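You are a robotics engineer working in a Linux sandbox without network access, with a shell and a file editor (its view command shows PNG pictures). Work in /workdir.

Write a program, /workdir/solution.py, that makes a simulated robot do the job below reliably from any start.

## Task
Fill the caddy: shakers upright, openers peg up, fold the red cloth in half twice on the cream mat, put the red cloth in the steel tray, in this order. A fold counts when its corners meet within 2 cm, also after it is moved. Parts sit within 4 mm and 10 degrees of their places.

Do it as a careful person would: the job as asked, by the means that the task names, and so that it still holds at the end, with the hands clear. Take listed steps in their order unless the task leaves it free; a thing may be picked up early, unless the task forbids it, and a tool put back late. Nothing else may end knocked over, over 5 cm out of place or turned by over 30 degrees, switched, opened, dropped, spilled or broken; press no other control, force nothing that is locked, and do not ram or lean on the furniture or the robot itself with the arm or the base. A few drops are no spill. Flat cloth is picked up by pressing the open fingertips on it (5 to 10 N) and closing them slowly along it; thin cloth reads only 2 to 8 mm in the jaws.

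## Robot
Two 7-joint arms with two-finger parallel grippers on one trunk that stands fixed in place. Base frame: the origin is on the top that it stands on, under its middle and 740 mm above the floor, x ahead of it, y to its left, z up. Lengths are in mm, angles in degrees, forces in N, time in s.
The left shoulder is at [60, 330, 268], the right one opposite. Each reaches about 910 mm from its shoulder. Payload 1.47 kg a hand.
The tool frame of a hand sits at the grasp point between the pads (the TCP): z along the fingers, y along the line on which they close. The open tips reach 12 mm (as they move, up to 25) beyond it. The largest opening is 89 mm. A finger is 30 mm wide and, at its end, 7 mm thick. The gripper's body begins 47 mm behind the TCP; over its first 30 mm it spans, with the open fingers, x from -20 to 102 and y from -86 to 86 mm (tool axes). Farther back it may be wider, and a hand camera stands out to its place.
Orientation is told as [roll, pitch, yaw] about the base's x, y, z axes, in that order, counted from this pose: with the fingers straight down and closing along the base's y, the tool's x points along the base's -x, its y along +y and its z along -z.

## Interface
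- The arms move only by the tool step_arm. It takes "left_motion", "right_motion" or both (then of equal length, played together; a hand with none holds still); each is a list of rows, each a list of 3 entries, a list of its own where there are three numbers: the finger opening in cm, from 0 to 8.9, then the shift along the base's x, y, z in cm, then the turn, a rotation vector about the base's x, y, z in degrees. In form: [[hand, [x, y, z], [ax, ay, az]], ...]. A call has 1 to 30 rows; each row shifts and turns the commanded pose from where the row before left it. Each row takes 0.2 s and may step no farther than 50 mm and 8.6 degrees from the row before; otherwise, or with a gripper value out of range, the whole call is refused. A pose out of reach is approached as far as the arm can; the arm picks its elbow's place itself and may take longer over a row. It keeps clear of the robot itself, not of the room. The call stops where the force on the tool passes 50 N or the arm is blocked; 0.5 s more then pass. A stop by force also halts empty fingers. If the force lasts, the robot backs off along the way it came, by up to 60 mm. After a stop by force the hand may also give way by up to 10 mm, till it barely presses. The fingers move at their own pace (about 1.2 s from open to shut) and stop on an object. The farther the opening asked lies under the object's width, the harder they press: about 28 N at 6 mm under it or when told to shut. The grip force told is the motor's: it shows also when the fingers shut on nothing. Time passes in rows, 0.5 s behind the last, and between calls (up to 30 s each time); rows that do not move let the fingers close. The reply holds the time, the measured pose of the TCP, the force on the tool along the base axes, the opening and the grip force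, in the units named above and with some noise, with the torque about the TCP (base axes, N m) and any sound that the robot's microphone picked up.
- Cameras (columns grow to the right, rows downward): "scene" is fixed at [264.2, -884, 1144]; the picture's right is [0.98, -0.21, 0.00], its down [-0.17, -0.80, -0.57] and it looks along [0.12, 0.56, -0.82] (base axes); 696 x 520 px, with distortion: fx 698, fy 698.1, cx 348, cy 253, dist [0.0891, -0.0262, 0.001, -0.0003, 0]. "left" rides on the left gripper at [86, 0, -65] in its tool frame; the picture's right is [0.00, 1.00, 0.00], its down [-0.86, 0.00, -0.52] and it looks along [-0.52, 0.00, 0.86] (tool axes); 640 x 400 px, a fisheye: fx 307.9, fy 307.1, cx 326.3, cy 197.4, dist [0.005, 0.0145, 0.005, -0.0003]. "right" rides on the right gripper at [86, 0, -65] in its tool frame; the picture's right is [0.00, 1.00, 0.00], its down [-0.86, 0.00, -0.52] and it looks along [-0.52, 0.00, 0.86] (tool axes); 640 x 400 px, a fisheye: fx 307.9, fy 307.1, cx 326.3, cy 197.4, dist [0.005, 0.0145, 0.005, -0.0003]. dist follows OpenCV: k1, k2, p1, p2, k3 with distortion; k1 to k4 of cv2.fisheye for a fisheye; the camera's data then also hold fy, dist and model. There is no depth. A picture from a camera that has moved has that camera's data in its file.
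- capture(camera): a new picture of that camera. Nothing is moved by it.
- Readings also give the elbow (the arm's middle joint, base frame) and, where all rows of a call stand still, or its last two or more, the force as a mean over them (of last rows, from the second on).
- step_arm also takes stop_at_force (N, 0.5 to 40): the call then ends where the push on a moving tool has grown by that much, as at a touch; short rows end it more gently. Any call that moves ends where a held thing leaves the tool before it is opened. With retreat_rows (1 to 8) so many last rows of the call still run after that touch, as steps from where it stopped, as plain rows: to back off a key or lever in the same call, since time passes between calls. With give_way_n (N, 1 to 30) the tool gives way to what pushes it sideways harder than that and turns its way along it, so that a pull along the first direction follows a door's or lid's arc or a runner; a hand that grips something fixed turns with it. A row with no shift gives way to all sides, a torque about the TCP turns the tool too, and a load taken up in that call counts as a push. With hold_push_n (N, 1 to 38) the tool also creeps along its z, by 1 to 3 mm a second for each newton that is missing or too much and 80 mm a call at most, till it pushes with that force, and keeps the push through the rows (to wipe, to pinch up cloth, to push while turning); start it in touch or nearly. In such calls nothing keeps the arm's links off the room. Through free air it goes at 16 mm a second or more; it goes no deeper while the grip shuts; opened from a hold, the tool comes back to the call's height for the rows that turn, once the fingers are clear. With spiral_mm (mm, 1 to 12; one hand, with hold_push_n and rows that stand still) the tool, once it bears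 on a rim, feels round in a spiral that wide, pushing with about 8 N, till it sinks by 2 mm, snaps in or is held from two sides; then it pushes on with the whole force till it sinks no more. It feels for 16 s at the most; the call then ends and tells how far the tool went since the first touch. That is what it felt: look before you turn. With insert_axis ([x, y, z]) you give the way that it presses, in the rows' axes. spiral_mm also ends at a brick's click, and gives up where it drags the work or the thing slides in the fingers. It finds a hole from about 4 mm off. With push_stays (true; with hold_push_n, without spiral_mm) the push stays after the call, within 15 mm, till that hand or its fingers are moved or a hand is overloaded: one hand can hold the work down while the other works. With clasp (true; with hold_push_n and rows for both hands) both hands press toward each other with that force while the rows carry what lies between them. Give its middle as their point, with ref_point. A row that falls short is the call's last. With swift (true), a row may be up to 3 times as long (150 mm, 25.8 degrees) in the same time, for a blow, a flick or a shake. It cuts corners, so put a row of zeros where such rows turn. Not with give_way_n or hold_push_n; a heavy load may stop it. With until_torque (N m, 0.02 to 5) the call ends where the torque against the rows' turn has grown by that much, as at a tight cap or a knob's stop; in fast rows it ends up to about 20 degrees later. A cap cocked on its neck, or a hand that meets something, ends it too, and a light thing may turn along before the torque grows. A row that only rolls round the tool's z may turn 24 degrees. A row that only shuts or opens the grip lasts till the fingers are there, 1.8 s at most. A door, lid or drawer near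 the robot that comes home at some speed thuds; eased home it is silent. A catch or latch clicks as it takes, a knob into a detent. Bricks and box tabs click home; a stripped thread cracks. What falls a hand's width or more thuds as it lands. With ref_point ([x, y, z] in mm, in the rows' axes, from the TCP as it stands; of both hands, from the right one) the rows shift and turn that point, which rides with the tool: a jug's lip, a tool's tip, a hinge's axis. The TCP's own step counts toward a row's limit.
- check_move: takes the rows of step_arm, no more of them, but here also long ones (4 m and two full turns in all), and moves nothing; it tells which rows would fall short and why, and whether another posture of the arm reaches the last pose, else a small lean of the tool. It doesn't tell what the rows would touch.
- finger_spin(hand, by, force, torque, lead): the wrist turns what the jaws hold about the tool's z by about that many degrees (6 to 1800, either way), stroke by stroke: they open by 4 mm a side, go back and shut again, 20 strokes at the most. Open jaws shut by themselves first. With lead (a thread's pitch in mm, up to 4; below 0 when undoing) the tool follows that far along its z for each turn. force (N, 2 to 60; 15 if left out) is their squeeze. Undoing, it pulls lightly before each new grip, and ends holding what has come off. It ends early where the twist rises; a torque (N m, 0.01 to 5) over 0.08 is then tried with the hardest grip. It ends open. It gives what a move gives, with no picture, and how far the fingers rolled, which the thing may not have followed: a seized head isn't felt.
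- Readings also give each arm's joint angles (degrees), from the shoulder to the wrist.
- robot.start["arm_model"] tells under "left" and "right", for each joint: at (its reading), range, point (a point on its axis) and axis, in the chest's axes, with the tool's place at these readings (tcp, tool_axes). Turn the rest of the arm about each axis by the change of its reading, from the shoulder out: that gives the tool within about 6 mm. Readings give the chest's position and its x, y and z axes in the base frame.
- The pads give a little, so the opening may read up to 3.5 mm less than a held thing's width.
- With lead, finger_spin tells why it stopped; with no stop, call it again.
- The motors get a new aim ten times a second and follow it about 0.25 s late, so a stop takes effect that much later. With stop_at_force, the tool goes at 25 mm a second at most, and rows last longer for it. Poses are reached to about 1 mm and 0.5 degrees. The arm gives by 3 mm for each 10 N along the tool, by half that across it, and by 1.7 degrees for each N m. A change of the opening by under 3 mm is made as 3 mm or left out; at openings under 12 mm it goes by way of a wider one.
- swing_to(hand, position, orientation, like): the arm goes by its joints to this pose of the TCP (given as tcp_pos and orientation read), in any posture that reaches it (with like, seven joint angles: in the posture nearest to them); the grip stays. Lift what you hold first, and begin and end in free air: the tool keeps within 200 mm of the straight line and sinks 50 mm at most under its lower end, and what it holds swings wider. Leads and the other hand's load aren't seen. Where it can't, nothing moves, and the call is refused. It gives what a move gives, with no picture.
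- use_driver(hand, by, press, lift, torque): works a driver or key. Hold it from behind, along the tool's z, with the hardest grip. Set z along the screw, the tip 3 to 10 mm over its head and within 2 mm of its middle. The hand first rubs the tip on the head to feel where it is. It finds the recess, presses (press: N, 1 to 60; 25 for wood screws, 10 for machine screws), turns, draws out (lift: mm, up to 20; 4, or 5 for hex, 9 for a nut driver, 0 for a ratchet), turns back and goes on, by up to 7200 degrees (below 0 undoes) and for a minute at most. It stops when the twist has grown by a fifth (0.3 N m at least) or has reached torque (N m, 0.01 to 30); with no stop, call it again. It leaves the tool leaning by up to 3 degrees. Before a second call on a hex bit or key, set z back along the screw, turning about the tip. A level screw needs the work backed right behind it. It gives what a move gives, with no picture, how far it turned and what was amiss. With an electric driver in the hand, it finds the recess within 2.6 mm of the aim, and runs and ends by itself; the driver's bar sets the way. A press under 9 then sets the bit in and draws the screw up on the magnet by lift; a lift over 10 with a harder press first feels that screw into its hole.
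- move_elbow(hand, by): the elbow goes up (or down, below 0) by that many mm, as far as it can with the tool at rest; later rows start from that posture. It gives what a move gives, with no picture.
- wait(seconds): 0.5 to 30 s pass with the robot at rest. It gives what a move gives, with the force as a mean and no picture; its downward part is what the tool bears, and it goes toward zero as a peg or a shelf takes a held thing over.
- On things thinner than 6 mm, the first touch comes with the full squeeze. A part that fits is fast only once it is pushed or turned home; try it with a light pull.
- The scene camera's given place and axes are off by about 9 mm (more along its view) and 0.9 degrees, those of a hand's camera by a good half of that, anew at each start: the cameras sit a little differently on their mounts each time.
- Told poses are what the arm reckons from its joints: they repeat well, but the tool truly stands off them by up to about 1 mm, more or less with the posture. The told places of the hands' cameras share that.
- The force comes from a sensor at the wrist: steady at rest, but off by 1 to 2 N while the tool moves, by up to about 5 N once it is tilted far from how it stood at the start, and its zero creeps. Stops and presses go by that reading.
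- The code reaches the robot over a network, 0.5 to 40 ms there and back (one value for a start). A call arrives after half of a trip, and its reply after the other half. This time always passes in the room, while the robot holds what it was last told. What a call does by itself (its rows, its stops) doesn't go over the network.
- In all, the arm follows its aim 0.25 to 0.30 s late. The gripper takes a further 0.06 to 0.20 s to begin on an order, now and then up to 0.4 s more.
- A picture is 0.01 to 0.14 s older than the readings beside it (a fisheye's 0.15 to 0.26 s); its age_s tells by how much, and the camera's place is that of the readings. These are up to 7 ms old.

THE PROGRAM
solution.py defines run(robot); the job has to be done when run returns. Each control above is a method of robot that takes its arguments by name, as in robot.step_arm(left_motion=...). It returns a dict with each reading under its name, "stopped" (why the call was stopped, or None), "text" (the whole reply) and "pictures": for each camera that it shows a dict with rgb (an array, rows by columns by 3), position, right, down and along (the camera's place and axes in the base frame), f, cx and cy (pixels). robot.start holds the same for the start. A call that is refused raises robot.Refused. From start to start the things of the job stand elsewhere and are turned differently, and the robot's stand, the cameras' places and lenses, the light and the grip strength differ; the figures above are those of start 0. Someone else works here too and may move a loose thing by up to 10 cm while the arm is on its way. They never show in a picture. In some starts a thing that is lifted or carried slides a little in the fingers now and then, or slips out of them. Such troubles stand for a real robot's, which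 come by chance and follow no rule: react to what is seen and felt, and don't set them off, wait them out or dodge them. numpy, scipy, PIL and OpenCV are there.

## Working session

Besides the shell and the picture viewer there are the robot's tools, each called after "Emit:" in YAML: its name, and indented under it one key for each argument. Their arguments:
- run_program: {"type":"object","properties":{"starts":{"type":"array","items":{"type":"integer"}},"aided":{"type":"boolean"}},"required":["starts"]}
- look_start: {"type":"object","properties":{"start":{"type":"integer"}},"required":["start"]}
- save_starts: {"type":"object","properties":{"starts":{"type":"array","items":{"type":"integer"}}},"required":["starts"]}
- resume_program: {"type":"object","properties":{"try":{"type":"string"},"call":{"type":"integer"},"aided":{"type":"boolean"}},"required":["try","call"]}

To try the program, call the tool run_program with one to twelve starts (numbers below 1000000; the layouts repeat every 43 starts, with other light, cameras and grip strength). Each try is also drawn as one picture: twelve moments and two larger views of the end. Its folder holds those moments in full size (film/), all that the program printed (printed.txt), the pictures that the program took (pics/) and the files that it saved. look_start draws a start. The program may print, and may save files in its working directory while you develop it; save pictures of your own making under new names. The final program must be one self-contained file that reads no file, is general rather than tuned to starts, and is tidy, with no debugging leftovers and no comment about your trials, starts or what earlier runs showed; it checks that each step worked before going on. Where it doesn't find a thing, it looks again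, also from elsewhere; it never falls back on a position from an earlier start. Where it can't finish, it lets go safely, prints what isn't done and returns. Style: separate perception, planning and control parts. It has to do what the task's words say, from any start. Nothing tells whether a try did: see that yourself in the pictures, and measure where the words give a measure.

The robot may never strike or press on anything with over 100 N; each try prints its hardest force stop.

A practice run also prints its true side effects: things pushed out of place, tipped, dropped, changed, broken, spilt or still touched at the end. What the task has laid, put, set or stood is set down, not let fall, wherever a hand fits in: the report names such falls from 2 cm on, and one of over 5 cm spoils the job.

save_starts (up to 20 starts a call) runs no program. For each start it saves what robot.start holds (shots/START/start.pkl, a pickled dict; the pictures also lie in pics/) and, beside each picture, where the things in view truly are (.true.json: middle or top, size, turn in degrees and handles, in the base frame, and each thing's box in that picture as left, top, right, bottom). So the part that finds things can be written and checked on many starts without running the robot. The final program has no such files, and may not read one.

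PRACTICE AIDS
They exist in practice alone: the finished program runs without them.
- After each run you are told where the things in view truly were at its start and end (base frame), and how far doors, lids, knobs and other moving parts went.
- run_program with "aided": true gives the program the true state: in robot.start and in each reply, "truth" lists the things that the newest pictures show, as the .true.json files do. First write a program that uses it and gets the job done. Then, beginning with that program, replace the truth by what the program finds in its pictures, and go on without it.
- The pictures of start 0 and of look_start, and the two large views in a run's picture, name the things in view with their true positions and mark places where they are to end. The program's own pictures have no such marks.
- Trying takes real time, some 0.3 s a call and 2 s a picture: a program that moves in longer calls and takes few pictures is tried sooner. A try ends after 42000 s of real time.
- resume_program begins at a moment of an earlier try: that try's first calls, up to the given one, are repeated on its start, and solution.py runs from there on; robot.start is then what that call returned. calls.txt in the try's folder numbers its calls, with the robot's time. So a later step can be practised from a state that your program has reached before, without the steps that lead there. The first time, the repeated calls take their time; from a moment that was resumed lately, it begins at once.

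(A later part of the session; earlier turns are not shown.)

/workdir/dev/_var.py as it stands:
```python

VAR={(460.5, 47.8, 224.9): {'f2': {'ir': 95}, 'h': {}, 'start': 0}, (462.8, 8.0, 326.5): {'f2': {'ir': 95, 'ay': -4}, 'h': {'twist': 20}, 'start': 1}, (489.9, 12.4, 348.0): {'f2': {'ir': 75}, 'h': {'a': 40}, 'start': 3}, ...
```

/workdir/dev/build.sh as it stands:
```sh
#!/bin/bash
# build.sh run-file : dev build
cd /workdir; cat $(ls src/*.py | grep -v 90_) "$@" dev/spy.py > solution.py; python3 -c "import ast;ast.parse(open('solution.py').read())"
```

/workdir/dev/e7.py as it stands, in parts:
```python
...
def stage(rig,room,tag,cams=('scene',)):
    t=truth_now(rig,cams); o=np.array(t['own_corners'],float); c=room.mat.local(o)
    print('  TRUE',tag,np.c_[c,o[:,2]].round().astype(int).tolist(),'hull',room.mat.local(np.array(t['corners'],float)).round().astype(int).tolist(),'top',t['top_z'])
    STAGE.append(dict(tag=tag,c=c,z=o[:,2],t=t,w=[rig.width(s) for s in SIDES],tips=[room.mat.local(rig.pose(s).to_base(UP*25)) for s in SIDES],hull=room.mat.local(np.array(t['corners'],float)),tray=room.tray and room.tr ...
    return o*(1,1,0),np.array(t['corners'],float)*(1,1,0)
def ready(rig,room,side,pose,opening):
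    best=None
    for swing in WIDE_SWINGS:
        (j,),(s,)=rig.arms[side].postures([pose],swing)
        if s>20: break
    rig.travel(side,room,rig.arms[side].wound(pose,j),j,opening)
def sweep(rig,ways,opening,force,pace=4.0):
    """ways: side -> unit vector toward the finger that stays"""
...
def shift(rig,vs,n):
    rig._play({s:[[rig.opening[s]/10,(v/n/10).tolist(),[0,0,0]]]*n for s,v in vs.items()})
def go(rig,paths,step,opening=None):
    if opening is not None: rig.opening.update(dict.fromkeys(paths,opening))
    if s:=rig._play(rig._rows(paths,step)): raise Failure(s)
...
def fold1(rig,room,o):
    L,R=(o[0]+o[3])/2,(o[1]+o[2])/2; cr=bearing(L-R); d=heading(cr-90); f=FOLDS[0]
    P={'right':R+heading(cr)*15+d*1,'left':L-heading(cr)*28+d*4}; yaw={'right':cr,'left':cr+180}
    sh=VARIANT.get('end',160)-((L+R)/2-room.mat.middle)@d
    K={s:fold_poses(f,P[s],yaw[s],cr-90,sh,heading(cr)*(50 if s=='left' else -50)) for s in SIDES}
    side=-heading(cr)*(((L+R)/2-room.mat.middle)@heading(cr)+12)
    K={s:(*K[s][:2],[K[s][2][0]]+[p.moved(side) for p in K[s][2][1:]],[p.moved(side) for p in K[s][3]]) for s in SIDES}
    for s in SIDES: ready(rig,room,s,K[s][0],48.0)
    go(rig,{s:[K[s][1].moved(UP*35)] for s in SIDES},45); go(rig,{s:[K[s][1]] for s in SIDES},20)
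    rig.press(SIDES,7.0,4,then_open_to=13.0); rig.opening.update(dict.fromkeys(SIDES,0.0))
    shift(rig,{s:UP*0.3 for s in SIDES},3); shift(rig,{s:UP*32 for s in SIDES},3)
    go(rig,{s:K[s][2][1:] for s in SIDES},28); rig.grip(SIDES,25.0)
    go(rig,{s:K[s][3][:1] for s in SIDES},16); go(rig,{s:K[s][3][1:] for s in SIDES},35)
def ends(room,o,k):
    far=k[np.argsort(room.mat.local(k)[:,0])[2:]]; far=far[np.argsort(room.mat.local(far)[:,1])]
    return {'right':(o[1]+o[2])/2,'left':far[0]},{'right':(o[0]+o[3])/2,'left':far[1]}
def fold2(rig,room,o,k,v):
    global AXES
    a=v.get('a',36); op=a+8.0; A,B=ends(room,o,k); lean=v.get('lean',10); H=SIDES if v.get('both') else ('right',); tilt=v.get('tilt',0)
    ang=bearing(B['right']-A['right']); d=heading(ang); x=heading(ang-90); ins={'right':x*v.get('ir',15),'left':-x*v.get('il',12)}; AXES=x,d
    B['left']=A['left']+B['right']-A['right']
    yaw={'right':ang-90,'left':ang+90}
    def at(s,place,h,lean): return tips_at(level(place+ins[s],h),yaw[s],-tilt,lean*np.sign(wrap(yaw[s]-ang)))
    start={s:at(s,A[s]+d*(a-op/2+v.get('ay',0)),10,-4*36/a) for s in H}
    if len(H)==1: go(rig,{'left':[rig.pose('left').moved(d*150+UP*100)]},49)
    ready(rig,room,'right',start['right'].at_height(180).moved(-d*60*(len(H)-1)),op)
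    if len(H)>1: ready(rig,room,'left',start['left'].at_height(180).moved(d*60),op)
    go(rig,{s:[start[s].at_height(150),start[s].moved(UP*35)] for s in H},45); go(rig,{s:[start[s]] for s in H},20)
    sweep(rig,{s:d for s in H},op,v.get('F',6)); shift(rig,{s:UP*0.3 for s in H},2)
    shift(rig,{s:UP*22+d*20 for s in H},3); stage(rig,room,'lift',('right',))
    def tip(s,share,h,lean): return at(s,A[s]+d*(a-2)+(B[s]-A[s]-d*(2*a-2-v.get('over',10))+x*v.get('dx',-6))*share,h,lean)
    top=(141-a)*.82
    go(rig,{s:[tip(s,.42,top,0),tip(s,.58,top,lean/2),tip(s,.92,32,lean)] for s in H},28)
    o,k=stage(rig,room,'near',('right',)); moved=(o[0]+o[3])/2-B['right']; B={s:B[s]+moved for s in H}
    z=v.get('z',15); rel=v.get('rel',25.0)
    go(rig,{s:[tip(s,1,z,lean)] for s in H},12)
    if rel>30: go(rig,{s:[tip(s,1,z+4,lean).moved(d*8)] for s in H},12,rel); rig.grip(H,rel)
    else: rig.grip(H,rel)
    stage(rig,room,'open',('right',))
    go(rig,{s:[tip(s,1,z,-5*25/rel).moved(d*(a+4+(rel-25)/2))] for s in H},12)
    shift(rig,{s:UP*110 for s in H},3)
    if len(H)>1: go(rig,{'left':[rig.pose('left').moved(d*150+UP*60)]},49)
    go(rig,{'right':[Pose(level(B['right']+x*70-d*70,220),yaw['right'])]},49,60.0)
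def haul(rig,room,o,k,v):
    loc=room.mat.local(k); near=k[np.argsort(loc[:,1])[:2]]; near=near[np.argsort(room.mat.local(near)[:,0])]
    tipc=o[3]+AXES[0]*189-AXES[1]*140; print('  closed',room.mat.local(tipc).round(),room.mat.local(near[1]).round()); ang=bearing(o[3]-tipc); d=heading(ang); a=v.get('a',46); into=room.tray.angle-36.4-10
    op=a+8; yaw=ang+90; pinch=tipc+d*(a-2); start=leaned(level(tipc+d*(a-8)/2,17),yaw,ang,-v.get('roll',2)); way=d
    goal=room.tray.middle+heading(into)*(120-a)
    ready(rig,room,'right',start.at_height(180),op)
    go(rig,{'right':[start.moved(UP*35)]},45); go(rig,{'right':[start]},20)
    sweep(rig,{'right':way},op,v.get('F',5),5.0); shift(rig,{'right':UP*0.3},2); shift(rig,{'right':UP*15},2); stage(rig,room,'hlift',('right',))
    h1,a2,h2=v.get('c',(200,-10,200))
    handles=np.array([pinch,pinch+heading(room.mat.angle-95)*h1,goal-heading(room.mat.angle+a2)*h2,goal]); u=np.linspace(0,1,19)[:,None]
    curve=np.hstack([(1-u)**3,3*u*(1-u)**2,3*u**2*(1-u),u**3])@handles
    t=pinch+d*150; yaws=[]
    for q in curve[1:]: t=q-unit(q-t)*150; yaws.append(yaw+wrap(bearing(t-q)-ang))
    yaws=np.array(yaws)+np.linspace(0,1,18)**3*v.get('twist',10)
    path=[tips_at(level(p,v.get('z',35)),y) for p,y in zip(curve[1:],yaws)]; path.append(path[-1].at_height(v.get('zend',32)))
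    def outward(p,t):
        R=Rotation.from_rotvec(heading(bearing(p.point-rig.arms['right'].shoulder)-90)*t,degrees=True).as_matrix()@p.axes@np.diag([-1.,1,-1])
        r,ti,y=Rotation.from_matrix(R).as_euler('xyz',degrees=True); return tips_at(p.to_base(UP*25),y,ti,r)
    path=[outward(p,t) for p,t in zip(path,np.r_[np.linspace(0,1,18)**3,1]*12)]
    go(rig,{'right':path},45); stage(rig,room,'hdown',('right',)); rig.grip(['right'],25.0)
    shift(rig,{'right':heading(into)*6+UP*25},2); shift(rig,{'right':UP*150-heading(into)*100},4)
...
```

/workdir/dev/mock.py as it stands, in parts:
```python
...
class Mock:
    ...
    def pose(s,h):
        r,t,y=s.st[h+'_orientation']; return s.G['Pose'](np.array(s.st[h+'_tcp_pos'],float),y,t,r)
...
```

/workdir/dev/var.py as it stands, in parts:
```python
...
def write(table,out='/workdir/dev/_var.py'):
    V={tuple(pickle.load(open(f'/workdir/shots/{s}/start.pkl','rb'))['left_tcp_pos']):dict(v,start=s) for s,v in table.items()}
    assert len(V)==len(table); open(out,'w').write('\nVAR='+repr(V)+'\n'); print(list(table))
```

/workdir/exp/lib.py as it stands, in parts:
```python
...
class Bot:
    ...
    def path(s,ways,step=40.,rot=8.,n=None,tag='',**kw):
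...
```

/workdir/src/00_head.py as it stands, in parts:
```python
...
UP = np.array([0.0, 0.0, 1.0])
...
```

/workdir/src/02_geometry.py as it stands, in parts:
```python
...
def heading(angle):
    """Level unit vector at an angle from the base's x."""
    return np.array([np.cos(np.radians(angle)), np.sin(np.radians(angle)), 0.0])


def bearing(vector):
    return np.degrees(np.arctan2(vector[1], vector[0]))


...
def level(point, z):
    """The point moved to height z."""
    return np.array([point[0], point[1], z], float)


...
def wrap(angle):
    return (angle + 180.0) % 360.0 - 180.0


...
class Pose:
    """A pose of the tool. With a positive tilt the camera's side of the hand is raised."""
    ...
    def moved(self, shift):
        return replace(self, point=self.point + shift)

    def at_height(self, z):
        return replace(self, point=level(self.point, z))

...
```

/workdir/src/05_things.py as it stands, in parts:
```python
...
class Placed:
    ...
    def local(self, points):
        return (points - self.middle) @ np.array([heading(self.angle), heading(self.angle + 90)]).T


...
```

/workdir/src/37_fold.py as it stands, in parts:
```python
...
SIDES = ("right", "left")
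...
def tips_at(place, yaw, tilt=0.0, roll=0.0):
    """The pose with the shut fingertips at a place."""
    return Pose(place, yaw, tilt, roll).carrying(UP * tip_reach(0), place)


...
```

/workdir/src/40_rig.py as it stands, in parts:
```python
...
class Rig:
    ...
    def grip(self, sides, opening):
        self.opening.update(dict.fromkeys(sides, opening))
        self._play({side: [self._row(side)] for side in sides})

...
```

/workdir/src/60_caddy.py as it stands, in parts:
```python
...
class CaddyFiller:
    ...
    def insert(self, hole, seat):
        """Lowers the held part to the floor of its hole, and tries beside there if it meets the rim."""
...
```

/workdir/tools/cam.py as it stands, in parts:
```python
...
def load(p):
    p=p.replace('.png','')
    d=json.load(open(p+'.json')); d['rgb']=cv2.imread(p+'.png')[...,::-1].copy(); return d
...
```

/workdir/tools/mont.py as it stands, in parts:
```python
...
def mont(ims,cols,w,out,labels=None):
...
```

View /workdir/view/m.png

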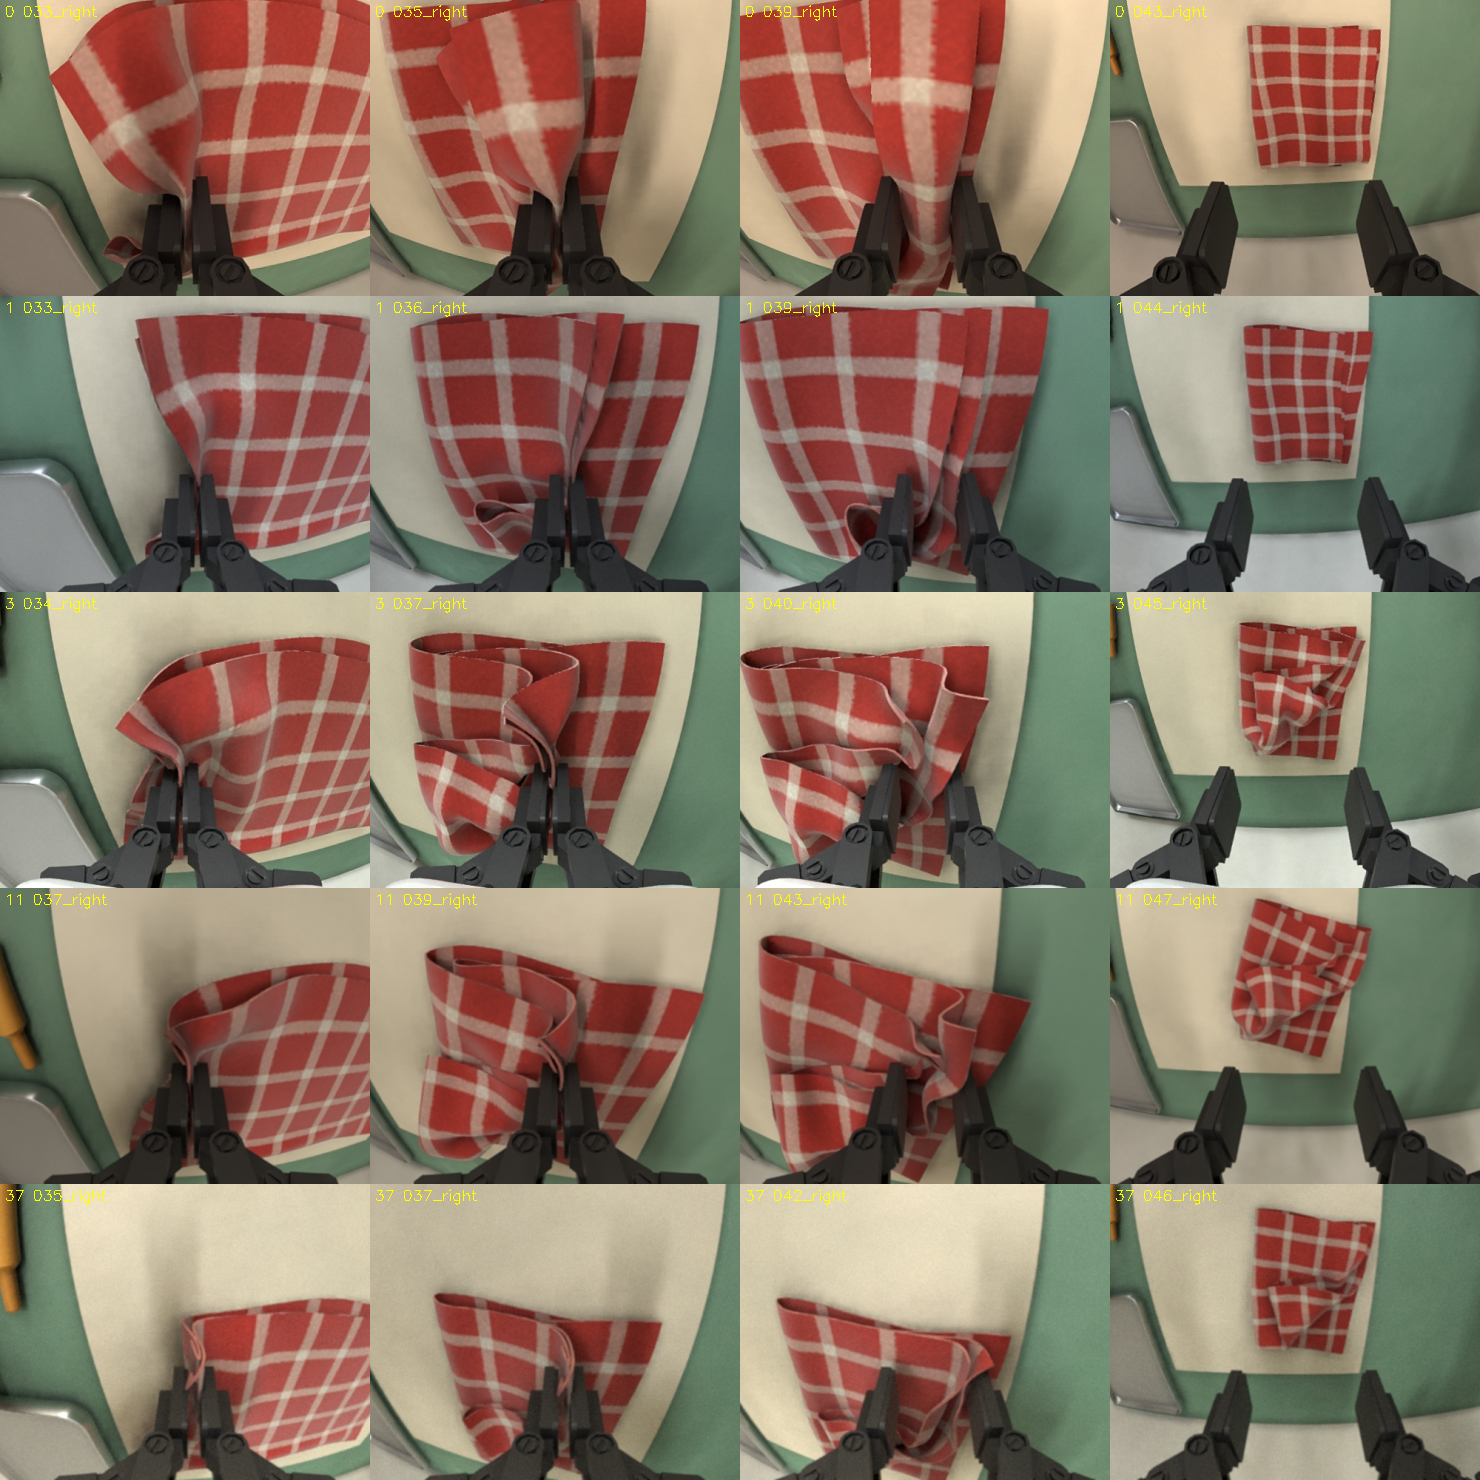

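```bash
cd /workdir; python3 - <<'E'
s=open('dev/e7.py').read()
i=s.index('def fold2('); j=s.index('def haul(')
new='''def fold2(rig,room,o,k,v):
    global AXES
    a=v.get('a',36); op=a+8.0; A,B=ends(room,o,k); H=SIDES
    ang=bearing(B['right']-A['right']); d=heading(ang); x=heading(ang-90); AXES=x,d; ir=v.get('ir',20); il=v.get('il',12)
    B['left']=B['right']+x*((B['left']-B['right'])@x)+d*v.get('ly',0)
    ins={'right':x*ir,'left':-x*il}; yaw={'right':ang-90,'left':ang+90}
    def at(s,place,h,lean): return tips_at(level(place+ins[s],h),yaw[s],0,lean*np.sign(wrap(yaw[s]-ang)))
    start={s:at(s,B[s]-d*(a-op/2),10,4) for s in H}
    ready(rig,room,'right',start['right'].at_height(180).moved(-d*120),op); ready(rig,room,'left',start['left'].at_height(180).moved(d*30),op)
    go(rig,{s:[start[s].at_height(150),start[s].moved(UP*35)] for s in H},45); go(rig,{s:[start[s]] for s in H},20)
    sweep(rig,{s:-d for s in H},op,v.get('F',6)); shift(rig,{s:UP*0.3 for s in H},2)
    shift(rig,{s:UP*22 for s in H},2); stage(rig,room,'lift',('right',))
    F={s:B[s]+d*(100-(B['right']-room.mat.middle)@d) for s in H}; lean=v.get('lean',0)
    def tip(s,y,h,lean=0): return at(s,F[s]+d*y,h,lean)
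    go(rig,{s:[tip(s,0,272)] for s in H},35); stage(rig,room,'hang',('scene',))
    br=v.get('br',35); deep=v.get('deep',160); st=v.get('step',28)
    go(rig,{s:[tip(s,-br,237),tip(s,-br+30-deep,262-deep)] for s in H},st)
    o,k=stage(rig,room,'laid',('right',)); moved=(o[1]+o[2])/2-F['right']; F={s:F[s]+moved for s in H}
    go(rig,{s:[tip(s,-150,88),tip(s,-120,86),tip(s,-50,32,lean)] for s in H},st)
    o,k=stage(rig,room,'near',('right',)); moved=(o[1]+o[2])/2-F['right']+x*v.get('dx',0); F={s:F[s]+moved for s in H}
    z=v.get('z',15); y=-a+v.get('over',6)
    go(rig,{s:[tip(s,y,z,lean)] for s in H},12)
    if v.get('one',1): go(rig,{s:[tip(s,y+19,z+2,lean)] for s in H},6,44.0); rig.grip(H,44.0)
    else: rig.grip(H,44.0)
    stage(rig,room,'open',('right',))
    if v.get('brush'): go(rig,{s:[tip(s,y+19+v['brush'],z+1,-3)] for s in H},12)
    shift(rig,{s:UP*110 for s in H},3)
    go(rig,{'left':[rig.pose('left').moved(d*150+UP*60)]},49)
    go(rig,{'right':[Pose(level(F['right']+x*70-d*70,220),yaw['right'])]},49,60.0)
'''
s=s[:i]+new+s[j:]
s=s.replace("tipc=o[3]+AXES[0]*189-AXES[1]*140; print('  closed',room.mat.local(tipc).round(),room.mat.local(near[1]).round()); ang=bearing(o[3]-tipc)","tipc=near[1]; ang=bearing(AXES[1]*141-AXES[0]*191)")
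s=s.replace("VARIANT.get('end',160)","VARIANT.get('end',130)").replace("heading(cr)+12)","heading(cr)+5)")
open('dev/e8.py','w').write(s)
import sys; sys.path.insert(0,'dev'); import var
var.write({0:dict(f2=dict(),h={}),1:dict(f2=dict(deep=220),h={}),3:dict(f2=dict(brush=40),h=dict(a=52)),
8:dict(f2=dict(deep=220,brush=40),h=dict(twist=0)),11:dict(f2=dict(one=0),h=dict(twist=0,a=52)),15:dict(f2=dict(over=12,deep=190),h={}),
16:dict(f2=dict(over=0,deep=190),h=dict(twist=0)),30:dict(f2=dict(br=55,step=18),h=dict(a=52)),31:dict(f2=dict(br=55,deep=200,ly=-4),h={}),
32:dict(f2=dict(lean=-12,deep=190),h=dict(twist=0)),33:dict(f2=dict(a=39,brush=40,deep=190),h=dict(a=52,twist=0)),37:dict(f2=dict(ir=14,il=18,br=20),h={})})
E
dev/build.sh dev/_var.py dev/e8.py; python3 dev/mock.py 0 1 32
```

```text
[0, 1, 3, 8, 11, 15, 16, 30, 31, 32, 33, 37]
Done 77.20000000000002

0 ['MOCK short left Pose(point=array([ 575.74384143, -186.25586695,  117.66666667]), yaw=np.float64(179.7978828856891), tilt=np.float64(0.0), roll=np.floa', 'MOCK short left Pose(point=array([ 575.65114833, -211.38184477,  116.11111111]), yaw=np.float64(179.79753003330393), tilt=np.float64(0.0), roll=np.flo', 'MOCK short left Pose(point=array([ 575.55845523, -236.5078226 ,  114.55555556]), yaw=np.float64(179.7971771809188), tilt=np.float64(0.0), roll=np.floa']
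Done 76.80000000000001

1 ['MOCK short left Pose(point=array([ 575.73757836, -190.43360024,   93.28571429]), yaw=np.float64(179.79818533059068), tilt=np.float64(0.0), roll=np.flo', 'MOCK short left Pose(point=array([ 575.64697296, -214.1670003 ,   99.85714286]), yaw=np.float64(179.79773166323835), tilt=np.float64(0.0), roll=np.flo', 'MOCK short left Pose(point=array([ 575.55636755, -237.90040036,  106.42857143]), yaw=np.float64(179.79727799588602), tilt=np.float64(0.0), roll=np.flo']
Done 77.20000000000003

32 ['MOCK short left Pose(point=array([ 575.74110134, -188.08362526,  107.        ]), yaw=np.float64(179.79801520533354), tilt=np.float64(0.0), roll=np.flo', 'MOCK short left Pose(point=array([ 575.6493216 , -212.60035032,  109.        ]), yaw=np.float64(179.79761824640028), tilt=np.float64(0.0), roll=np.flo', 'MOCK short left Pose(point=array([ 575.55754187, -237.11707537,  111.        ]), yaw=np.float64(179.79722128746698), tilt=np.float64(0.0), roll=np.flo']
```

```bash
cd /workdir; sed -i "s/moved=(o\[1\]+o\[2\])\/2-F\['right'\]/moved=np.clip((o[1]+o[2])\/2-F['right'],-45,45)/" dev/e8.py; dev/build.sh dev/_var.py dev/e8.py; python3 dev/mock.py 0 1 | cut -c1-200
```

```text
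Done 75.80000000000003

0 []
Done 75.80000000000001

1 []
```

Emit:
run_program:
  starts: [0,1,3,8,11,15,16,30,31,32,33,37]
  aided: true

```text
start 0: the program ran to its end; ended at 106 s after 55 calls; force stops 0; side effects: sk tray tipped; sk tray on the floor; picture: runs/018_start0/film.png
truly, at the start (base frame, mm): stall caddy middle [351.0, -336.0, 16.0], turned 4.0 degrees; salt shaker middle [154.0, -274.0, 37.0], turned -149.0 degrees; peg opener middle [370.0, -247.0, 9.0], turned -87.0 degrees; mint shaker middle [161.0, -161.0, 37.0], turned 70.0 degrees; peg opener middle [403.0, -177.0, 9.0], turned -82.0 degrees; spice shaker middle [289.0, -251.0, 37.0], turned -92.0 degrees; red cloth middle [421.0, 21.0, 5.0], its own corners [[228.0, 172.0, 5.0], [223.0, -110.0, 6.0], [605.0, -123.0, 5.0], [611.0, 159.0, 5.0]], 100% lying open; cream mat top [429.0, 30.0, 4.0], turned -90.0 degrees; tray top [640.0, -266.0, 4.0], turned -3.0 degrees; steel tray middle [640.0, -266.0, 10.0], turned -3.0 degrees
truly, at the end (base frame, mm): stall caddy middle [347.0, -339.0, 16.0], turned 3.0 degrees; salt shaker middle [154.0, -274.0, 37.0], turned -149.0 degrees; peg opener middle [370.0, -247.0, 9.0], turned -87.0 degrees; mint shaker middle [161.0, -161.0, 37.0], turned 70.0 degrees; peg opener middle [403.0, -177.0, 9.0], turned -83.0 degrees; spice shaker middle [289.0, -251.0, 37.0], turned -92.0 degrees; red cloth middle [653.0, -283.0, 14.0], its own corners [[586.0, -217.0, 4.0], [577.0, -224.0, 1.0], [564.0, -189.0, 1.0], [618.0, -287.0, 3.0]], 25% lying open; cream mat top [429.0, 30.0, 4.0], turned -90.0 degrees
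Done 106.1

start 1: the program ran to its end; ended at 105 s after 55 calls; force stops 0; side effects: none; picture: runs/018_start1/film.png
truly, at the start (base frame, mm): stall caddy middle [322.0, -334.0, 16.0], turned -3.0 degrees; salt shaker middle [288.0, -253.0, 37.0], turned -118.0 degrees; peg opener middle [238.0, -163.0, 9.0], turned -92.0 degrees; mint shaker middle [418.0, -244.0, 37.0], turned 16.0 degrees; peg opener middle [349.0, -166.0, 9.0], turned -93.0 degrees; spice shaker middle [129.0, -212.0, 37.0], turned -145.0 degrees; red cloth middle [430.0, 30.0, 5.0], its own corners [[235.0, 179.0, 5.0], [233.0, -104.0, 6.0], [616.0, -113.0, 5.0], [619.0, 170.0, 5.0]], 100% lying open; cream mat top [429.0, 30.0, 4.0], turned -90.0 degrees; tray top [629.0, -257.0, 4.0], turned 0.0 degrees; steel tray middle [629.0, -257.0, 10.0], turned 0.0 degrees
truly, at the end (base frame, mm): stall caddy middle [322.0, -334.0, 16.0], turned -3.0 degrees; salt shaker middle [288.0, -253.0, 37.0], turned -118.0 degrees; peg opener middle [238.0, -163.0, 9.0], turned -92.0 degrees; mint shaker middle [418.0, -244.0, 37.0], turned 16.0 degrees; peg opener middle [349.0, -166.0, 9.0], turned -93.0 degrees; spice shaker middle [129.0, -212.0, 37.0], turned -145.0 degrees; red cloth middle [607.0, -267.0, 14.0], its own corners [[525.0, -204.0, 6.0], [462.0, -219.0, 14.0], [599.0, -120.0, 26.0], [734.0, -238.0, 6.0]], 38% lying open; cream mat top [429.0, 30.0, 4.0], turned -90.0 degrees; tray top [629.0, -257.0, 4.0], turned 0.0 degrees; steel tray middle [629.0, -257.0, 10.0], turned 0.0 degrees
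Done 105.3

start 3: the program ran to its end; ended at 106 s after 57 calls; force stops 0; side effects: none; picture: runs/018_start3/film.png
truly, at the start (base frame, mm): stall caddy middle [332.0, -344.0, 16.0], turned 3.0 degrees; salt shaker middle [126.0, -203.0, 37.0], turned -54.0 degrees; peg opener middle [261.0, -190.0, 9.0], turned -82.0 degrees; mint shaker middle [296.0, -244.0, 37.0], turned -131.0 degrees; peg opener middle [383.0, -172.0, 9.0], turned -97.0 degrees; spice shaker middle [426.0, -235.0, 37.0], turned -107.0 degrees; red cloth middle [430.0, 30.0, 5.0], its own corners [[235.0, 179.0, 5.0], [233.0, -104.0, 6.0], [616.0, -113.0, 5.0], [619.0, 170.0, 5.0]], 100% lying open; cream mat top [429.0, 30.0, 4.0], turned -90.0 degrees; tray top [629.0, -257.0, 4.0], turned 0.0 degrees; steel tray middle [629.0, -257.0, 10.0], turned 0.0 degrees
truly, at the end (base frame, mm): stall caddy middle [332.0, -344.0, 16.0], turned 3.0 degrees; salt shaker middle [126.0, -203.0, 37.0], turned -54.0 degrees; peg opener middle [261.0, -190.0, 9.0], turned -82.0 degrees; mint shaker middle [296.0, -244.0, 37.0], turned -131.0 degrees; peg opener middle [383.0, -172.0, 9.0], turned -97.0 degrees; spice shaker middle [426.0, -235.0, 37.0], turned -107.0 degrees; red cloth middle [603.0, -187.0, 19.0], its own corners [[559.0, -284.0, 5.0], [598.0, -333.0, 5.0], [447.0, -153.0, 1.0], [610.0, -69.0, 6.0]], 36% lying open; cream mat top [429.0, 30.0, 4.0], turned -90.0 degrees; tray top [629.0, -257.0, 4.0], turned 0.0 degrees; steel tray middle [629.0, -257.0, 10.0], turned 0.0 degrees
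Done 105.9

start 8: the program ran to its end; ended at 73 s after 29 calls; force stops 0; side effects: sk cloth is still touched; picture: runs/018_start8/film.png
truly, at the start (base frame, mm): stall caddy middle [325.0, -348.0, 16.0], turned 0.0 degrees; salt shaker middle [176.0, -164.0, 37.0], turned -62.0 degrees; peg opener middle [325.0, -231.0, 9.0], turned -115.0 degrees; mint shaker middle [242.0, -257.0, 37.0], turned -93.0 degrees; peg opener middle [389.0, -169.0, 9.0], turned -86.0 degrees; spice shaker middle [445.0, -232.0, 37.0], turned 64.0 degrees; red cloth middle [430.0, 30.0, 5.0], its own corners [[235.0, 179.0, 5.0], [233.0, -104.0, 6.0], [616.0, -113.0, 5.0], [619.0, 170.0, 5.0]], 100% lying open; cream mat top [429.0, 30.0, 4.0], turned -90.0 degrees; tray top [644.0, -270.0, 4.0], turned -3.0 degrees; steel tray middle [644.0, -270.0, 10.0], turned -3.0 degrees
truly, at the end (base frame, mm): stall caddy middle [325.0, -348.0, 16.0], turned 0.0 degrees; salt shaker middle [176.0, -164.0, 37.0], turned -62.0 degrees; peg opener middle [325.0, -231.0, 9.0], turned -115.0 degrees; mint shaker middle [242.0, -257.0, 37.0], turned -93.0 degrees; peg opener middle [389.0, -169.0, 9.0], turned -86.0 degrees; spice shaker middle [445.0, -232.0, 37.0], turned 64.0 degrees; red cloth middle [471.0, 9.0, 39.0], its own corners [[386.0, -36.0, 102.0], [415.0, 107.0, 5.0], [402.0, 147.0, 5.0], [419.0, -10.0, 91.0]], 30% lying open; cream mat top [429.0, 30.0, 4.0], turned -90.0 degrees; tray top [644.0, -270.0, 4.0], turned -3.0 degrees; steel tray middle [644.0, -270.0, 10.0], turned -3.0 degrees
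!! <run_path>.Failure: stopped in row 11 (left hand): the arm was blocked (arm near the other arm); the commanded pose is now the measured one

start 11: the program ran to its end; ended at 108 s after 54 calls; force stops 0; side effects: none; picture: runs/018_start11/film.png
truly, at the start (base frame, mm): stall caddy middle [346.0, -347.0, 16.0], turned -1.0 degrees; salt shaker middle [112.0, -132.0, 37.0], turned 43.0 degrees; peg opener middle [216.0, -171.0, 9.0], turned -84.0 degrees; mint shaker middle [353.0, -216.0, 37.0], turned -93.0 degrees; peg opener middle [436.0, -174.0, 9.0], turned -84.0 degrees; spice shaker middle [263.0, -236.0, 37.0], turned -41.0 degrees; red cloth middle [420.0, 36.0, 5.0], its own corners [[220.0, 178.0, 5.0], [228.0, -104.0, 6.0], [611.0, -100.0, 5.0], [603.0, 182.0, 5.0]], 100% lying open; cream mat top [429.0, 30.0, 4.0], turned -90.0 degrees; tray top [632.0, -269.0, 4.0], turned -1.0 degrees; steel tray middle [632.0, -269.0, 10.0], turned -1.0 degrees
truly, at the end (base frame, mm): stall caddy middle [346.0, -347.0, 16.0], turned -1.0 degrees; salt shaker middle [112.0, -132.0, 37.0], turned 43.0 degrees; peg opener middle [216.0, -171.0, 9.0], turned -84.0 degrees; mint shaker middle [353.0, -216.0, 37.0], turned -93.0 degrees; peg opener middle [436.0, -174.0, 9.0], turned -84.0 degrees; spice shaker middle [263.0, -236.0, 37.0], turned -41.0 degrees; red cloth middle [539.0, 90.0, 15.0], its own corners [[461.0, 171.0, 10.0], [403.0, 150.0, 5.0], [494.0, 172.0, 5.0], [640.0, 23.0, 6.0]], 31% lying open; cream mat top [429.0, 30.0, 4.0], turned -90.0 degrees; tray top [631.0, -269.0, 4.0], turned -1.0 degrees; steel tray middle [631.0, -269.0, 10.0], turned -1.0 degrees
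Done 108.0

start 15: the program ran to its end; ended at 106 s after 54 calls; force stops 0; side effects: none; picture: runs/018_start15/film.png
truly, at the start (base frame, mm): stall caddy middle [318.0, -345.0, 16.0], turned -2.0 degrees; salt shaker middle [153.0, -249.0, 37.0], turned 119.0 degrees; peg opener middle [291.0, -239.0, 9.0], turned -66.0 degrees; mint shaker middle [165.0, -134.0, 37.0], turned -78.0 degrees; peg opener middle [376.0, -167.0, 9.0], turned -87.0 degrees; spice shaker middle [403.0, -232.0, 37.0], turned -115.0 degrees; red cloth middle [423.0, 33.0, 5.0], its own corners [[221.0, 172.0, 5.0], [233.0, -110.0, 6.0], [616.0, -100.0, 5.0], [604.0, 182.0, 5.0]], 100% lying open; cream mat top [429.0, 30.0, 4.0], turned -90.0 degrees; tray top [637.0, -264.0, 4.0], turned -1.0 degrees; steel tray middle [637.0, -264.0, 10.0], turned -1.0 degrees
truly, at the end (base frame, mm): stall caddy middle [318.0, -345.0, 16.0], turned -2.0 degrees; salt shaker middle [153.0, -249.0, 37.0], turned 119.0 degrees; peg opener middle [291.0, -239.0, 9.0], turned -66.0 degrees; mint shaker middle [165.0, -134.0, 37.0], turned -78.0 degrees; peg opener middle [376.0, -171.0, 9.0], turned -95.0 degrees; spice shaker middle [403.0, -232.0, 37.0], turned -115.0 degrees; red cloth middle [622.0, -271.0, 10.0], its own corners [[527.0, -269.0, 6.0], [497.0, -206.0, 30.0], [533.0, -145.0, 29.0], [742.0, -220.0, 5.0]], 42% lying open; cream mat top [429.0, 30.0, 4.0], turned -90.0 degrees; tray top [637.0, -264.0, 4.0], turned -1.0 degrees; steel tray middle [637.0, -264.0, 10.0], turned -1.0 degrees
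Done 106.1

start 16: the program ran to its end; ended at 105 s after 52 calls; force stops 0; side effects: sk tray tipped; sk tray on the floor; picture: runs/018_start16/film.png
truly, at the start (base frame, mm): stall caddy middle [334.0, -333.0, 16.0], turned 5.0 degrees; salt shaker middle [247.0, -253.0, 37.0], turned 14.0 degrees; peg opener middle [212.0, -174.0, 9.0], turned -118.0 degrees; mint shaker middle [82.0, -167.0, 37.0], turned -36.0 degrees; peg opener middle [406.0, -193.0, 9.0], turned -89.0 degrees; spice shaker middle [326.0, -237.0, 37.0], turned -90.0 degrees; red cloth middle [446.0, 32.0, 5.0], its own corners [[251.0, 180.0, 5.0], [250.0, -103.0, 6.0], [633.0, -110.0, 5.0], [634.0, 173.0, 5.0]], 100% lying open; cream mat top [429.0, 30.0, 4.0], turned -90.0 degrees; tray top [633.0, -263.0, 4.0], turned 1.0 degrees; steel tray middle [633.0, -263.0, 10.0], turned 1.0 degrees
truly, at the end (base frame, mm): stall caddy middle [334.0, -333.0, 16.0], turned 5.0 degrees; salt shaker middle [247.0, -253.0, 37.0], turned 14.0 degrees; peg opener middle [212.0, -174.0, 9.0], turned -118.0 degrees; mint shaker middle [82.0, -167.0, 37.0], turned -36.0 degrees; peg opener middle [405.0, -203.0, 9.0], turned -108.0 degrees; spice shaker middle [326.0, -237.0, 37.0], turned -90.0 degrees; red cloth middle [639.0, -272.0, 8.0], its own corners [[560.0, -221.0, 3.0], [473.0, -251.0, 1.0], [641.0, -118.0, 6.0], [718.0, -242.0, 21.0]], 39% lying open; cream mat top [429.0, 30.0, 4.0], turned -90.0 degrees
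Done 105.4

start 30: the program ran to its end; ended at 85 s after 41 calls; force stops 0; side effects: none; picture: runs/018_start30/film.png
truly, at the start (base frame, mm): stall caddy middle [347.0, -318.0, 16.0], turned 1.0 degrees; salt shaker middle [154.0, -177.0, 37.0], turned 41.0 degrees; peg opener middle [273.0, -243.0, 9.0], turned -86.0 degrees; mint shaker middle [180.0, -328.0, 37.0], turned -4.0 degrees; peg opener middle [345.0, -197.0, 9.0], turned -91.0 degrees; spice shaker middle [444.0, -235.0, 37.0], turned -106.0 degrees; red cloth middle [417.0, 32.0, 5.0], its own corners [[223.0, 182.0, 5.0], [219.0, -100.0, 6.0], [602.0, -112.0, 5.0], [606.0, 171.0, 5.0]], 100% lying open; cream mat top [429.0, 30.0, 4.0], turned -90.0 degrees; tray top [629.0, -267.0, 4.0], turned -1.0 degrees; steel tray middle [629.0, -267.0, 10.0], turned -1.0 degrees
truly, at the end (base frame, mm): stall caddy middle [347.0, -318.0, 16.0], turned 1.0 degrees; salt shaker middle [154.0, -177.0, 37.0], turned 41.0 degrees; peg opener middle [273.0, -243.0, 9.0], turned -86.0 degrees; mint shaker middle [180.0, -328.0, 37.0], turned -4.0 degrees; peg opener middle [345.0, -197.0, 9.0], turned -91.0 degrees; spice shaker middle [444.0, -235.0, 37.0], turned -106.0 degrees; red cloth middle [539.0, 103.0, 14.0], its own corners [[436.0, 137.0, 5.0], [383.0, 106.0, 5.0], [464.0, 208.0, 18.0], [646.0, 87.0, 6.0]], 37% lying open; cream mat top [429.0, 30.0, 4.0], turned -90.0 degrees; tray top [629.0, -267.0, 4.0], turned -1.0 degrees; steel tray middle [629.0, -267.0, 10.0], turned -1.0 degrees
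!! <run_path>.Failure: the right hand has no clear way

start 31: the program ran to its end; ended at 107 s after 55 calls; force stops 0; side effects: none; picture: runs/018_start31/film.png
truly, at the start (base frame, mm): stall caddy middle [339.0, -325.0, 16.0], turned 0.0 degrees; salt shaker middle [258.0, -244.0, 37.0], turned -84.0 degrees; peg opener middle [343.0, -259.0, 9.0], turned -91.0 degrees; mint shaker middle [158.0, -207.0, 37.0], turned -11.0 degrees; peg opener middle [386.0, -171.0, 9.0], turned -84.0 degrees; spice shaker middle [436.0, -231.0, 37.0], turned -78.0 degrees; red cloth middle [414.0, 28.0, 5.0], its own corners [[219.0, 176.0, 5.0], [218.0, -107.0, 6.0], [601.0, -114.0, 5.0], [602.0, 169.0, 5.0]], 100% lying open; cream mat top [429.0, 30.0, 4.0], turned -90.0 degrees; tray top [629.0, -266.0, 4.0], turned -3.0 degrees; steel tray middle [629.0, -266.0, 10.0], turned -3.0 degrees
truly, at the end (base frame, mm): stall caddy middle [339.0, -325.0, 16.0], turned 0.0 degrees; salt shaker middle [258.0, -244.0, 37.0], turned -84.0 degrees; peg opener middle [343.0, -259.0, 9.0], turned -91.0 degrees; mint shaker middle [158.0, -207.0, 37.0], turned -11.0 degrees; peg opener middle [386.0, -171.0, 9.0], turned -84.0 degrees; spice shaker middle [436.0, -231.0, 37.0], turned -78.0 degrees; red cloth middle [631.0, -266.0, 16.0], its own corners [[572.0, -205.0, 4.0], [501.0, -228.0, 1.0], [550.0, -187.0, 1.0], [641.0, -238.0, 32.0]], 30% lying open; cream mat top [429.0, 30.0, 4.0], turned -90.0 degrees; tray top [637.0, -379.0, 4.0], turned 21.0 degrees; steel tray middle [637.0, -379.0, 10.0], turned 21.0 degrees
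Done 107.1

start 32: the program ran to its end; ended at 82 s after 41 calls; force stops 0; side effects: none; picture: runs/018_start32/film.png
truly, at the start (base frame, mm): stall caddy middle [339.0, -337.0, 16.0], turned -2.0 degrees; salt shaker middle [76.0, -196.0, 37.0], turned 177.0 degrees; peg opener middle [242.0, -204.0, 9.0], turned -100.0 degrees; mint shaker middle [328.0, -227.0, 37.0], turned 170.0 degrees; peg opener middle [426.0, -171.0, 9.0], turned -81.0 degrees; spice shaker middle [422.0, -253.0, 37.0], turned -102.0 degrees; red cloth middle [431.0, 23.0, 5.0], its own corners [[235.0, 169.0, 5.0], [236.0, -113.0, 6.0], [619.0, -117.0, 5.0], [618.0, 165.0, 5.0]], 100% lying open; cream mat top [429.0, 30.0, 4.0], turned -90.0 degrees; tray top [641.0, -258.0, 4.0], turned 3.0 degrees; steel tray middle [641.0, -258.0, 10.0], turned 3.0 degrees
truly, at the end (base frame, mm): stall caddy middle [339.0, -337.0, 16.0], turned -2.0 degrees; salt shaker middle [76.0, -196.0, 37.0], turned 177.0 degrees; peg opener middle [242.0, -204.0, 9.0], turned -100.0 degrees; mint shaker middle [328.0, -227.0, 37.0], turned 170.0 degrees; peg opener middle [426.0, -171.0, 9.0], turned -81.0 degrees; spice shaker middle [422.0, -253.0, 37.0], turned -102.0 degrees; red cloth middle [536.0, 103.0, 16.0], its own corners [[440.0, 132.0, 13.0], [412.0, 152.0, 5.0], [460.0, 165.0, 5.0], [599.0, 70.0, 5.0]], 29% lying open; cream mat top [429.0, 30.0, 4.0], turned -90.0 degrees; tray top [641.0, -258.0, 4.0], turned 3.0 degrees; steel tray middle [641.0, -258.0, 10.0], turned 3.0 degrees
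!! <run_path>.Failure: the right hand has no clear way

start 33: the program ran to its end; ended at 109 s after 56 calls; force stops 0; side effects: none; picture: runs/018_start33/film.png
truly, at the start (base frame, mm): stall caddy middle [290.0, -341.0, 16.0], turned 3.0 degrees; salt shaker middle [191.0, -239.0, 37.0], turned -166.0 degrees; peg opener middle [236.0, -174.0, 9.0], turned -107.0 degrees; mint shaker middle [323.0, -223.0, 37.0], turned -116.0 degrees; peg opener middle [367.0, -170.0, 9.0], turned -95.0 degrees; spice shaker middle [412.0, -252.0, 37.0], turned 20.0 degrees; red cloth middle [430.0, 30.0, 5.0], its own corners [[235.0, 179.0, 5.0], [233.0, -104.0, 6.0], [616.0, -113.0, 5.0], [619.0, 170.0, 5.0]], 100% lying open; cream mat top [429.0, 30.0, 4.0], turned -90.0 degrees; tray top [630.0, -265.0, 4.0], turned 4.0 degrees; steel tray middle [630.0, -265.0, 10.0], turned 4.0 degrees
truly, at the end (base frame, mm): stall caddy middle [290.0, -341.0, 16.0], turned 3.0 degrees; salt shaker middle [191.0, -239.0, 37.0], turned -166.0 degrees; peg opener middle [236.0, -174.0, 9.0], turned -107.0 degrees; mint shaker middle [323.0, -223.0, 37.0], turned -116.0 degrees; peg opener middle [367.0, -170.0, 9.0], turned -95.0 degrees; spice shaker middle [412.0, -252.0, 37.0], turned 20.0 degrees; red cloth middle [625.0, -284.0, 17.0], its own corners [[598.0, -218.0, 37.0], [457.0, -271.0, 9.0], [598.0, -166.0, 5.0], [680.0, -280.0, 5.0]], 28% lying open; cream mat top [429.0, 30.0, 4.0], turned -90.0 degrees; tray top [630.0, -265.0, 4.0], turned 4.0 degrees; steel tray middle [630.0, -265.0, 10.0], turned 4.0 degrees
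Done 109.0

start 37: the program ran to its end; ended at 108 s after 54 calls; force stops 0; side effects: none; picture: runs/018_start37/film.png
truly, at the start (base frame, mm): stall caddy middle [310.0, -337.0, 16.0], turned 0.0 degrees; salt shaker middle [273.0, -241.0, 37.0], turned 83.0 degrees; peg opener middle [234.0, -180.0, 9.0], turned -99.0 degrees; mint shaker middle [353.0, -231.0, 37.0], turned 21.0 degrees; peg opener middle [367.0, -173.0, 9.0], turned -97.0 degrees; spice shaker middle [445.0, -250.0, 37.0], turned -160.0 degrees; red cloth middle [416.0, 29.0, 5.0], its own corners [[217.0, 172.0, 5.0], [223.0, -110.0, 6.0], [606.0, -108.0, 5.0], [600.0, 174.0, 5.0]], 100% lying open; cream mat top [429.0, 30.0, 4.0], turned -90.0 degrees; tray top [629.0, -257.0, 4.0], turned 0.0 degrees; steel tray middle [629.0, -257.0, 10.0], turned 0.0 degrees
truly, at the end (base frame, mm): stall caddy middle [310.0, -337.0, 16.0], turned 0.0 degrees; salt shaker middle [273.0, -241.0, 37.0], turned 83.0 degrees; peg opener middle [234.0, -180.0, 9.0], turned -99.0 degrees; mint shaker middle [353.0, -231.0, 37.0], turned 21.0 degrees; peg opener middle [367.0, -173.0, 9.0], turned -97.0 degrees; spice shaker middle [445.0, -250.0, 37.0], turned -160.0 degrees; red cloth middle [630.0, -238.0, 14.0], its own corners [[556.0, -190.0, 6.0], [498.0, -156.0, 18.0], [618.0, -81.0, 10.0], [664.0, -307.0, 5.0]], 36% lying open; cream mat top [429.0, 30.0, 4.0], turned -90.0 degrees; tray top [629.0, -257.0, 4.0], turned 0.0 degrees; steel tray middle [629.0, -257.0, 10.0], turned 0.0 degrees
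Done 107.6
```

```bash
cd /workdir; python3 - <<'E'
import pickle,numpy as np,glob,sys,cv2
for st in (0,1,3,11,16,30,33):
    D=pickle.load(open(f'runs/018_start{st}/stages.pkl','rb'))
    print(st,D['v']['f2'])
    for s in D['S']:
        if s['tag'] in('hlift','hdown','h','open','f1'): continue
        print('  ',s['tag'],str(np.c_[s['c'],s['z']].round().astype(int).tolist()).replace(' ',''),'tip',np.round(s['tips'][0]).astype(int).tolist(),s['w'])
sys.path.insert(0,'tools'); from mont import mont
ims=[];lab=[]
for s in (0,1,30):
    f=[x for x in sorted(glob.glob(f'runs/018_start{s}/pics/*.png')) if '000_' not in x]
    for i in (1,2,3,4):
        im=cv2.imread(f[i]); ims.append(im[:,70:570] if 'scene' not in f[i] else im[60:300,170:470]); lab.append(f'{s} {f[i][-13:-4]}')
mont(ims,4,400,'view/m.png',lab)
E
```

```text
0 {}
   lift [[-32,106,24],[-52,-137,8],[-49,-142,5],[-16,125,25]] tip [-14, 105] [3.2, 2.5]
   hang [[-34,103,272],[-27,100,25],[-43,114,6],[-7,130,266]] tip [-16, 102] [3.2, 2.5]
   laid [[-39,-63,102],[-21,92,5],[-33,127,5],[-12,-36,98]] tip [-21, -65] [3.2, 2.5]
   near [[-27,61,32],[-25,93,5],[-41,128,5],[1,57,7]] tip [-9, 60] [3.2, 2.5]
   f2 [[-29,85,8],[-25,96,5],[-41,130,5],[8,42,7]] tip [35, 37] [60.4, 44.1]
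1 {'deep': 220}
   lift [[-39,108,24],[-57,-134,8],[-54,-136,5],[-24,141,6]] tip [-15, 106] [2.7, 2.3]
   hang [[-40,103,270],[-31,100,23],[48,127,5],[180,152,88]] tip [-16, 101] [2.7, 2.3]
   laid [[-46,-122,42],[-47,101,5],[50,121,5],[225,28,6]] tip [-23, -124] [2.7, 2.3]
   near [[-3,60,31],[-46,71,5],[40,112,5],[236,66,7]] tip [20, 59] [2.7, 2.3]
   f2 [[0,88,7],[-50,70,5],[31,120,5],[232,107,6]] tip [64, 19] [60.1, 44.1]
3 {'brush': 40}
   lift [[-35,105,23],[-55,-135,8],[-52,-138,5],[-28,138,6]] tip [-16, 104] [2.8, 2.0]
   hang [[-36,103,272],[-28,89,27],[57,125,5],[158,36,90]] tip [-16, 102] [2.8, 2.0]
   laid [[-39,-57,108],[-34,104,5],[57,127,5],[219,37,5]] tip [-20, -59] [2.8, 2.0]
   near [[-27,-54,107],[-34,102,5],[57,127,5],[222,40,5]] tip [-10, -55] [2.8, 2.0]
   f2 [[19,121,5],[-32,71,5],[39,133,5],[231,138,6]] tip [79, 43] [59.6, 43.2]
11 {'one': 0}
   lift [[-44,105,24],[-55,-134,8],[-50,-138,5],[-26,140,6]] tip [-20, 104] [3.0, 2.2]
   hang [[-44,100,272],[-41,108,26],[46,146,5],[152,47,98]] tip [-20, 99] [3.0, 1.9]
   laid [[-44,89,261],[-38,67,15],[47,145,5],[157,28,82]] tip [-20, 88] [3.0, 1.9]
   near [[-29,46,205],[-43,110,5],[47,145,5],[197,24,19]] tip [-5, 45] [3.0, 1.9]
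   f2 [[7,127,15],[-37,115,5],[57,147,5],[210,11,5]] tip [73, 58] [60.3, 43.3]
16 {'over': 0, 'deep': 190}
   lift [[-34,104,23],[-49,-134,8],[-45,-137,5],[-15,137,6]] tip [-16, 104] [2.9, 2.9]
   hang [[-35,101,272],[-43,111,27],[98,77,5],[201,164,135]] tip [-17, 101] [2.9, 2.9]
   laid [[-38,-91,74],[-44,82,5],[102,89,5],[185,34,31]] tip [-20, -92] [2.9, 2.9]
   near [[9,35,31],[-39,44,5],[99,85,5],[201,62,31]] tip [28, 34] [2.9, 2.9]
   f2 [[36,58,5],[-30,27,5],[102,84,5],[214,65,23]] tip [99, -7] [60.0, 44.4]
30 {'br': 55, 'step': 18}
   lift [[-40,106,24],[-59,-134,8],[-55,-138,5],[-23,140,6]] tip [-16, 104] [3.2, 2.0]
   hang [[-40,103,273],[-42,117,27],[48,162,5],[156,34,100]] tip [-16, 100] [3.2, 2.0]
   laid [[-46,-75,110],[-40,79,5],[52,159,10],[198,-4,6]] tip [-22, -77] [3.2, 2.0]
   near [[1,71,33],[-42,76,5],[47,161,22],[214,26,6]] tip [25, 69] [3.2, 2.0]
   f2 [[7,107,5],[-46,76,5],[35,178,18],[217,57,6]] tip [70, 47] [59.6, 43.6]
33 {'a': 39, 'brush': 40, 'deep': 190}
   lift [[-35,104,24],[-49,-133,8],[-45,-137,5],[-14,138,6]] tip [-15, 101] [2.8, 3.2]
   hang [[-37,103,273],[-33,122,27],[99,67,5],[188,117,153]] tip [-17, 100] [2.8, 3.2]
   laid [[-36,79,251],[-41,79,6],[102,67,5],[142,128,111]] tip [-16, 77] [2.8, 3.2]
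   near [[-35,74,246],[-42,97,5],[102,67,5],[143,126,106]] tip [-15, 72] [2.8, 3.2]
   f2 [[37,91,6],[-37,63,5],[104,67,5],[165,78,15]] tip [98, 10] [60.0, 43.2]
```

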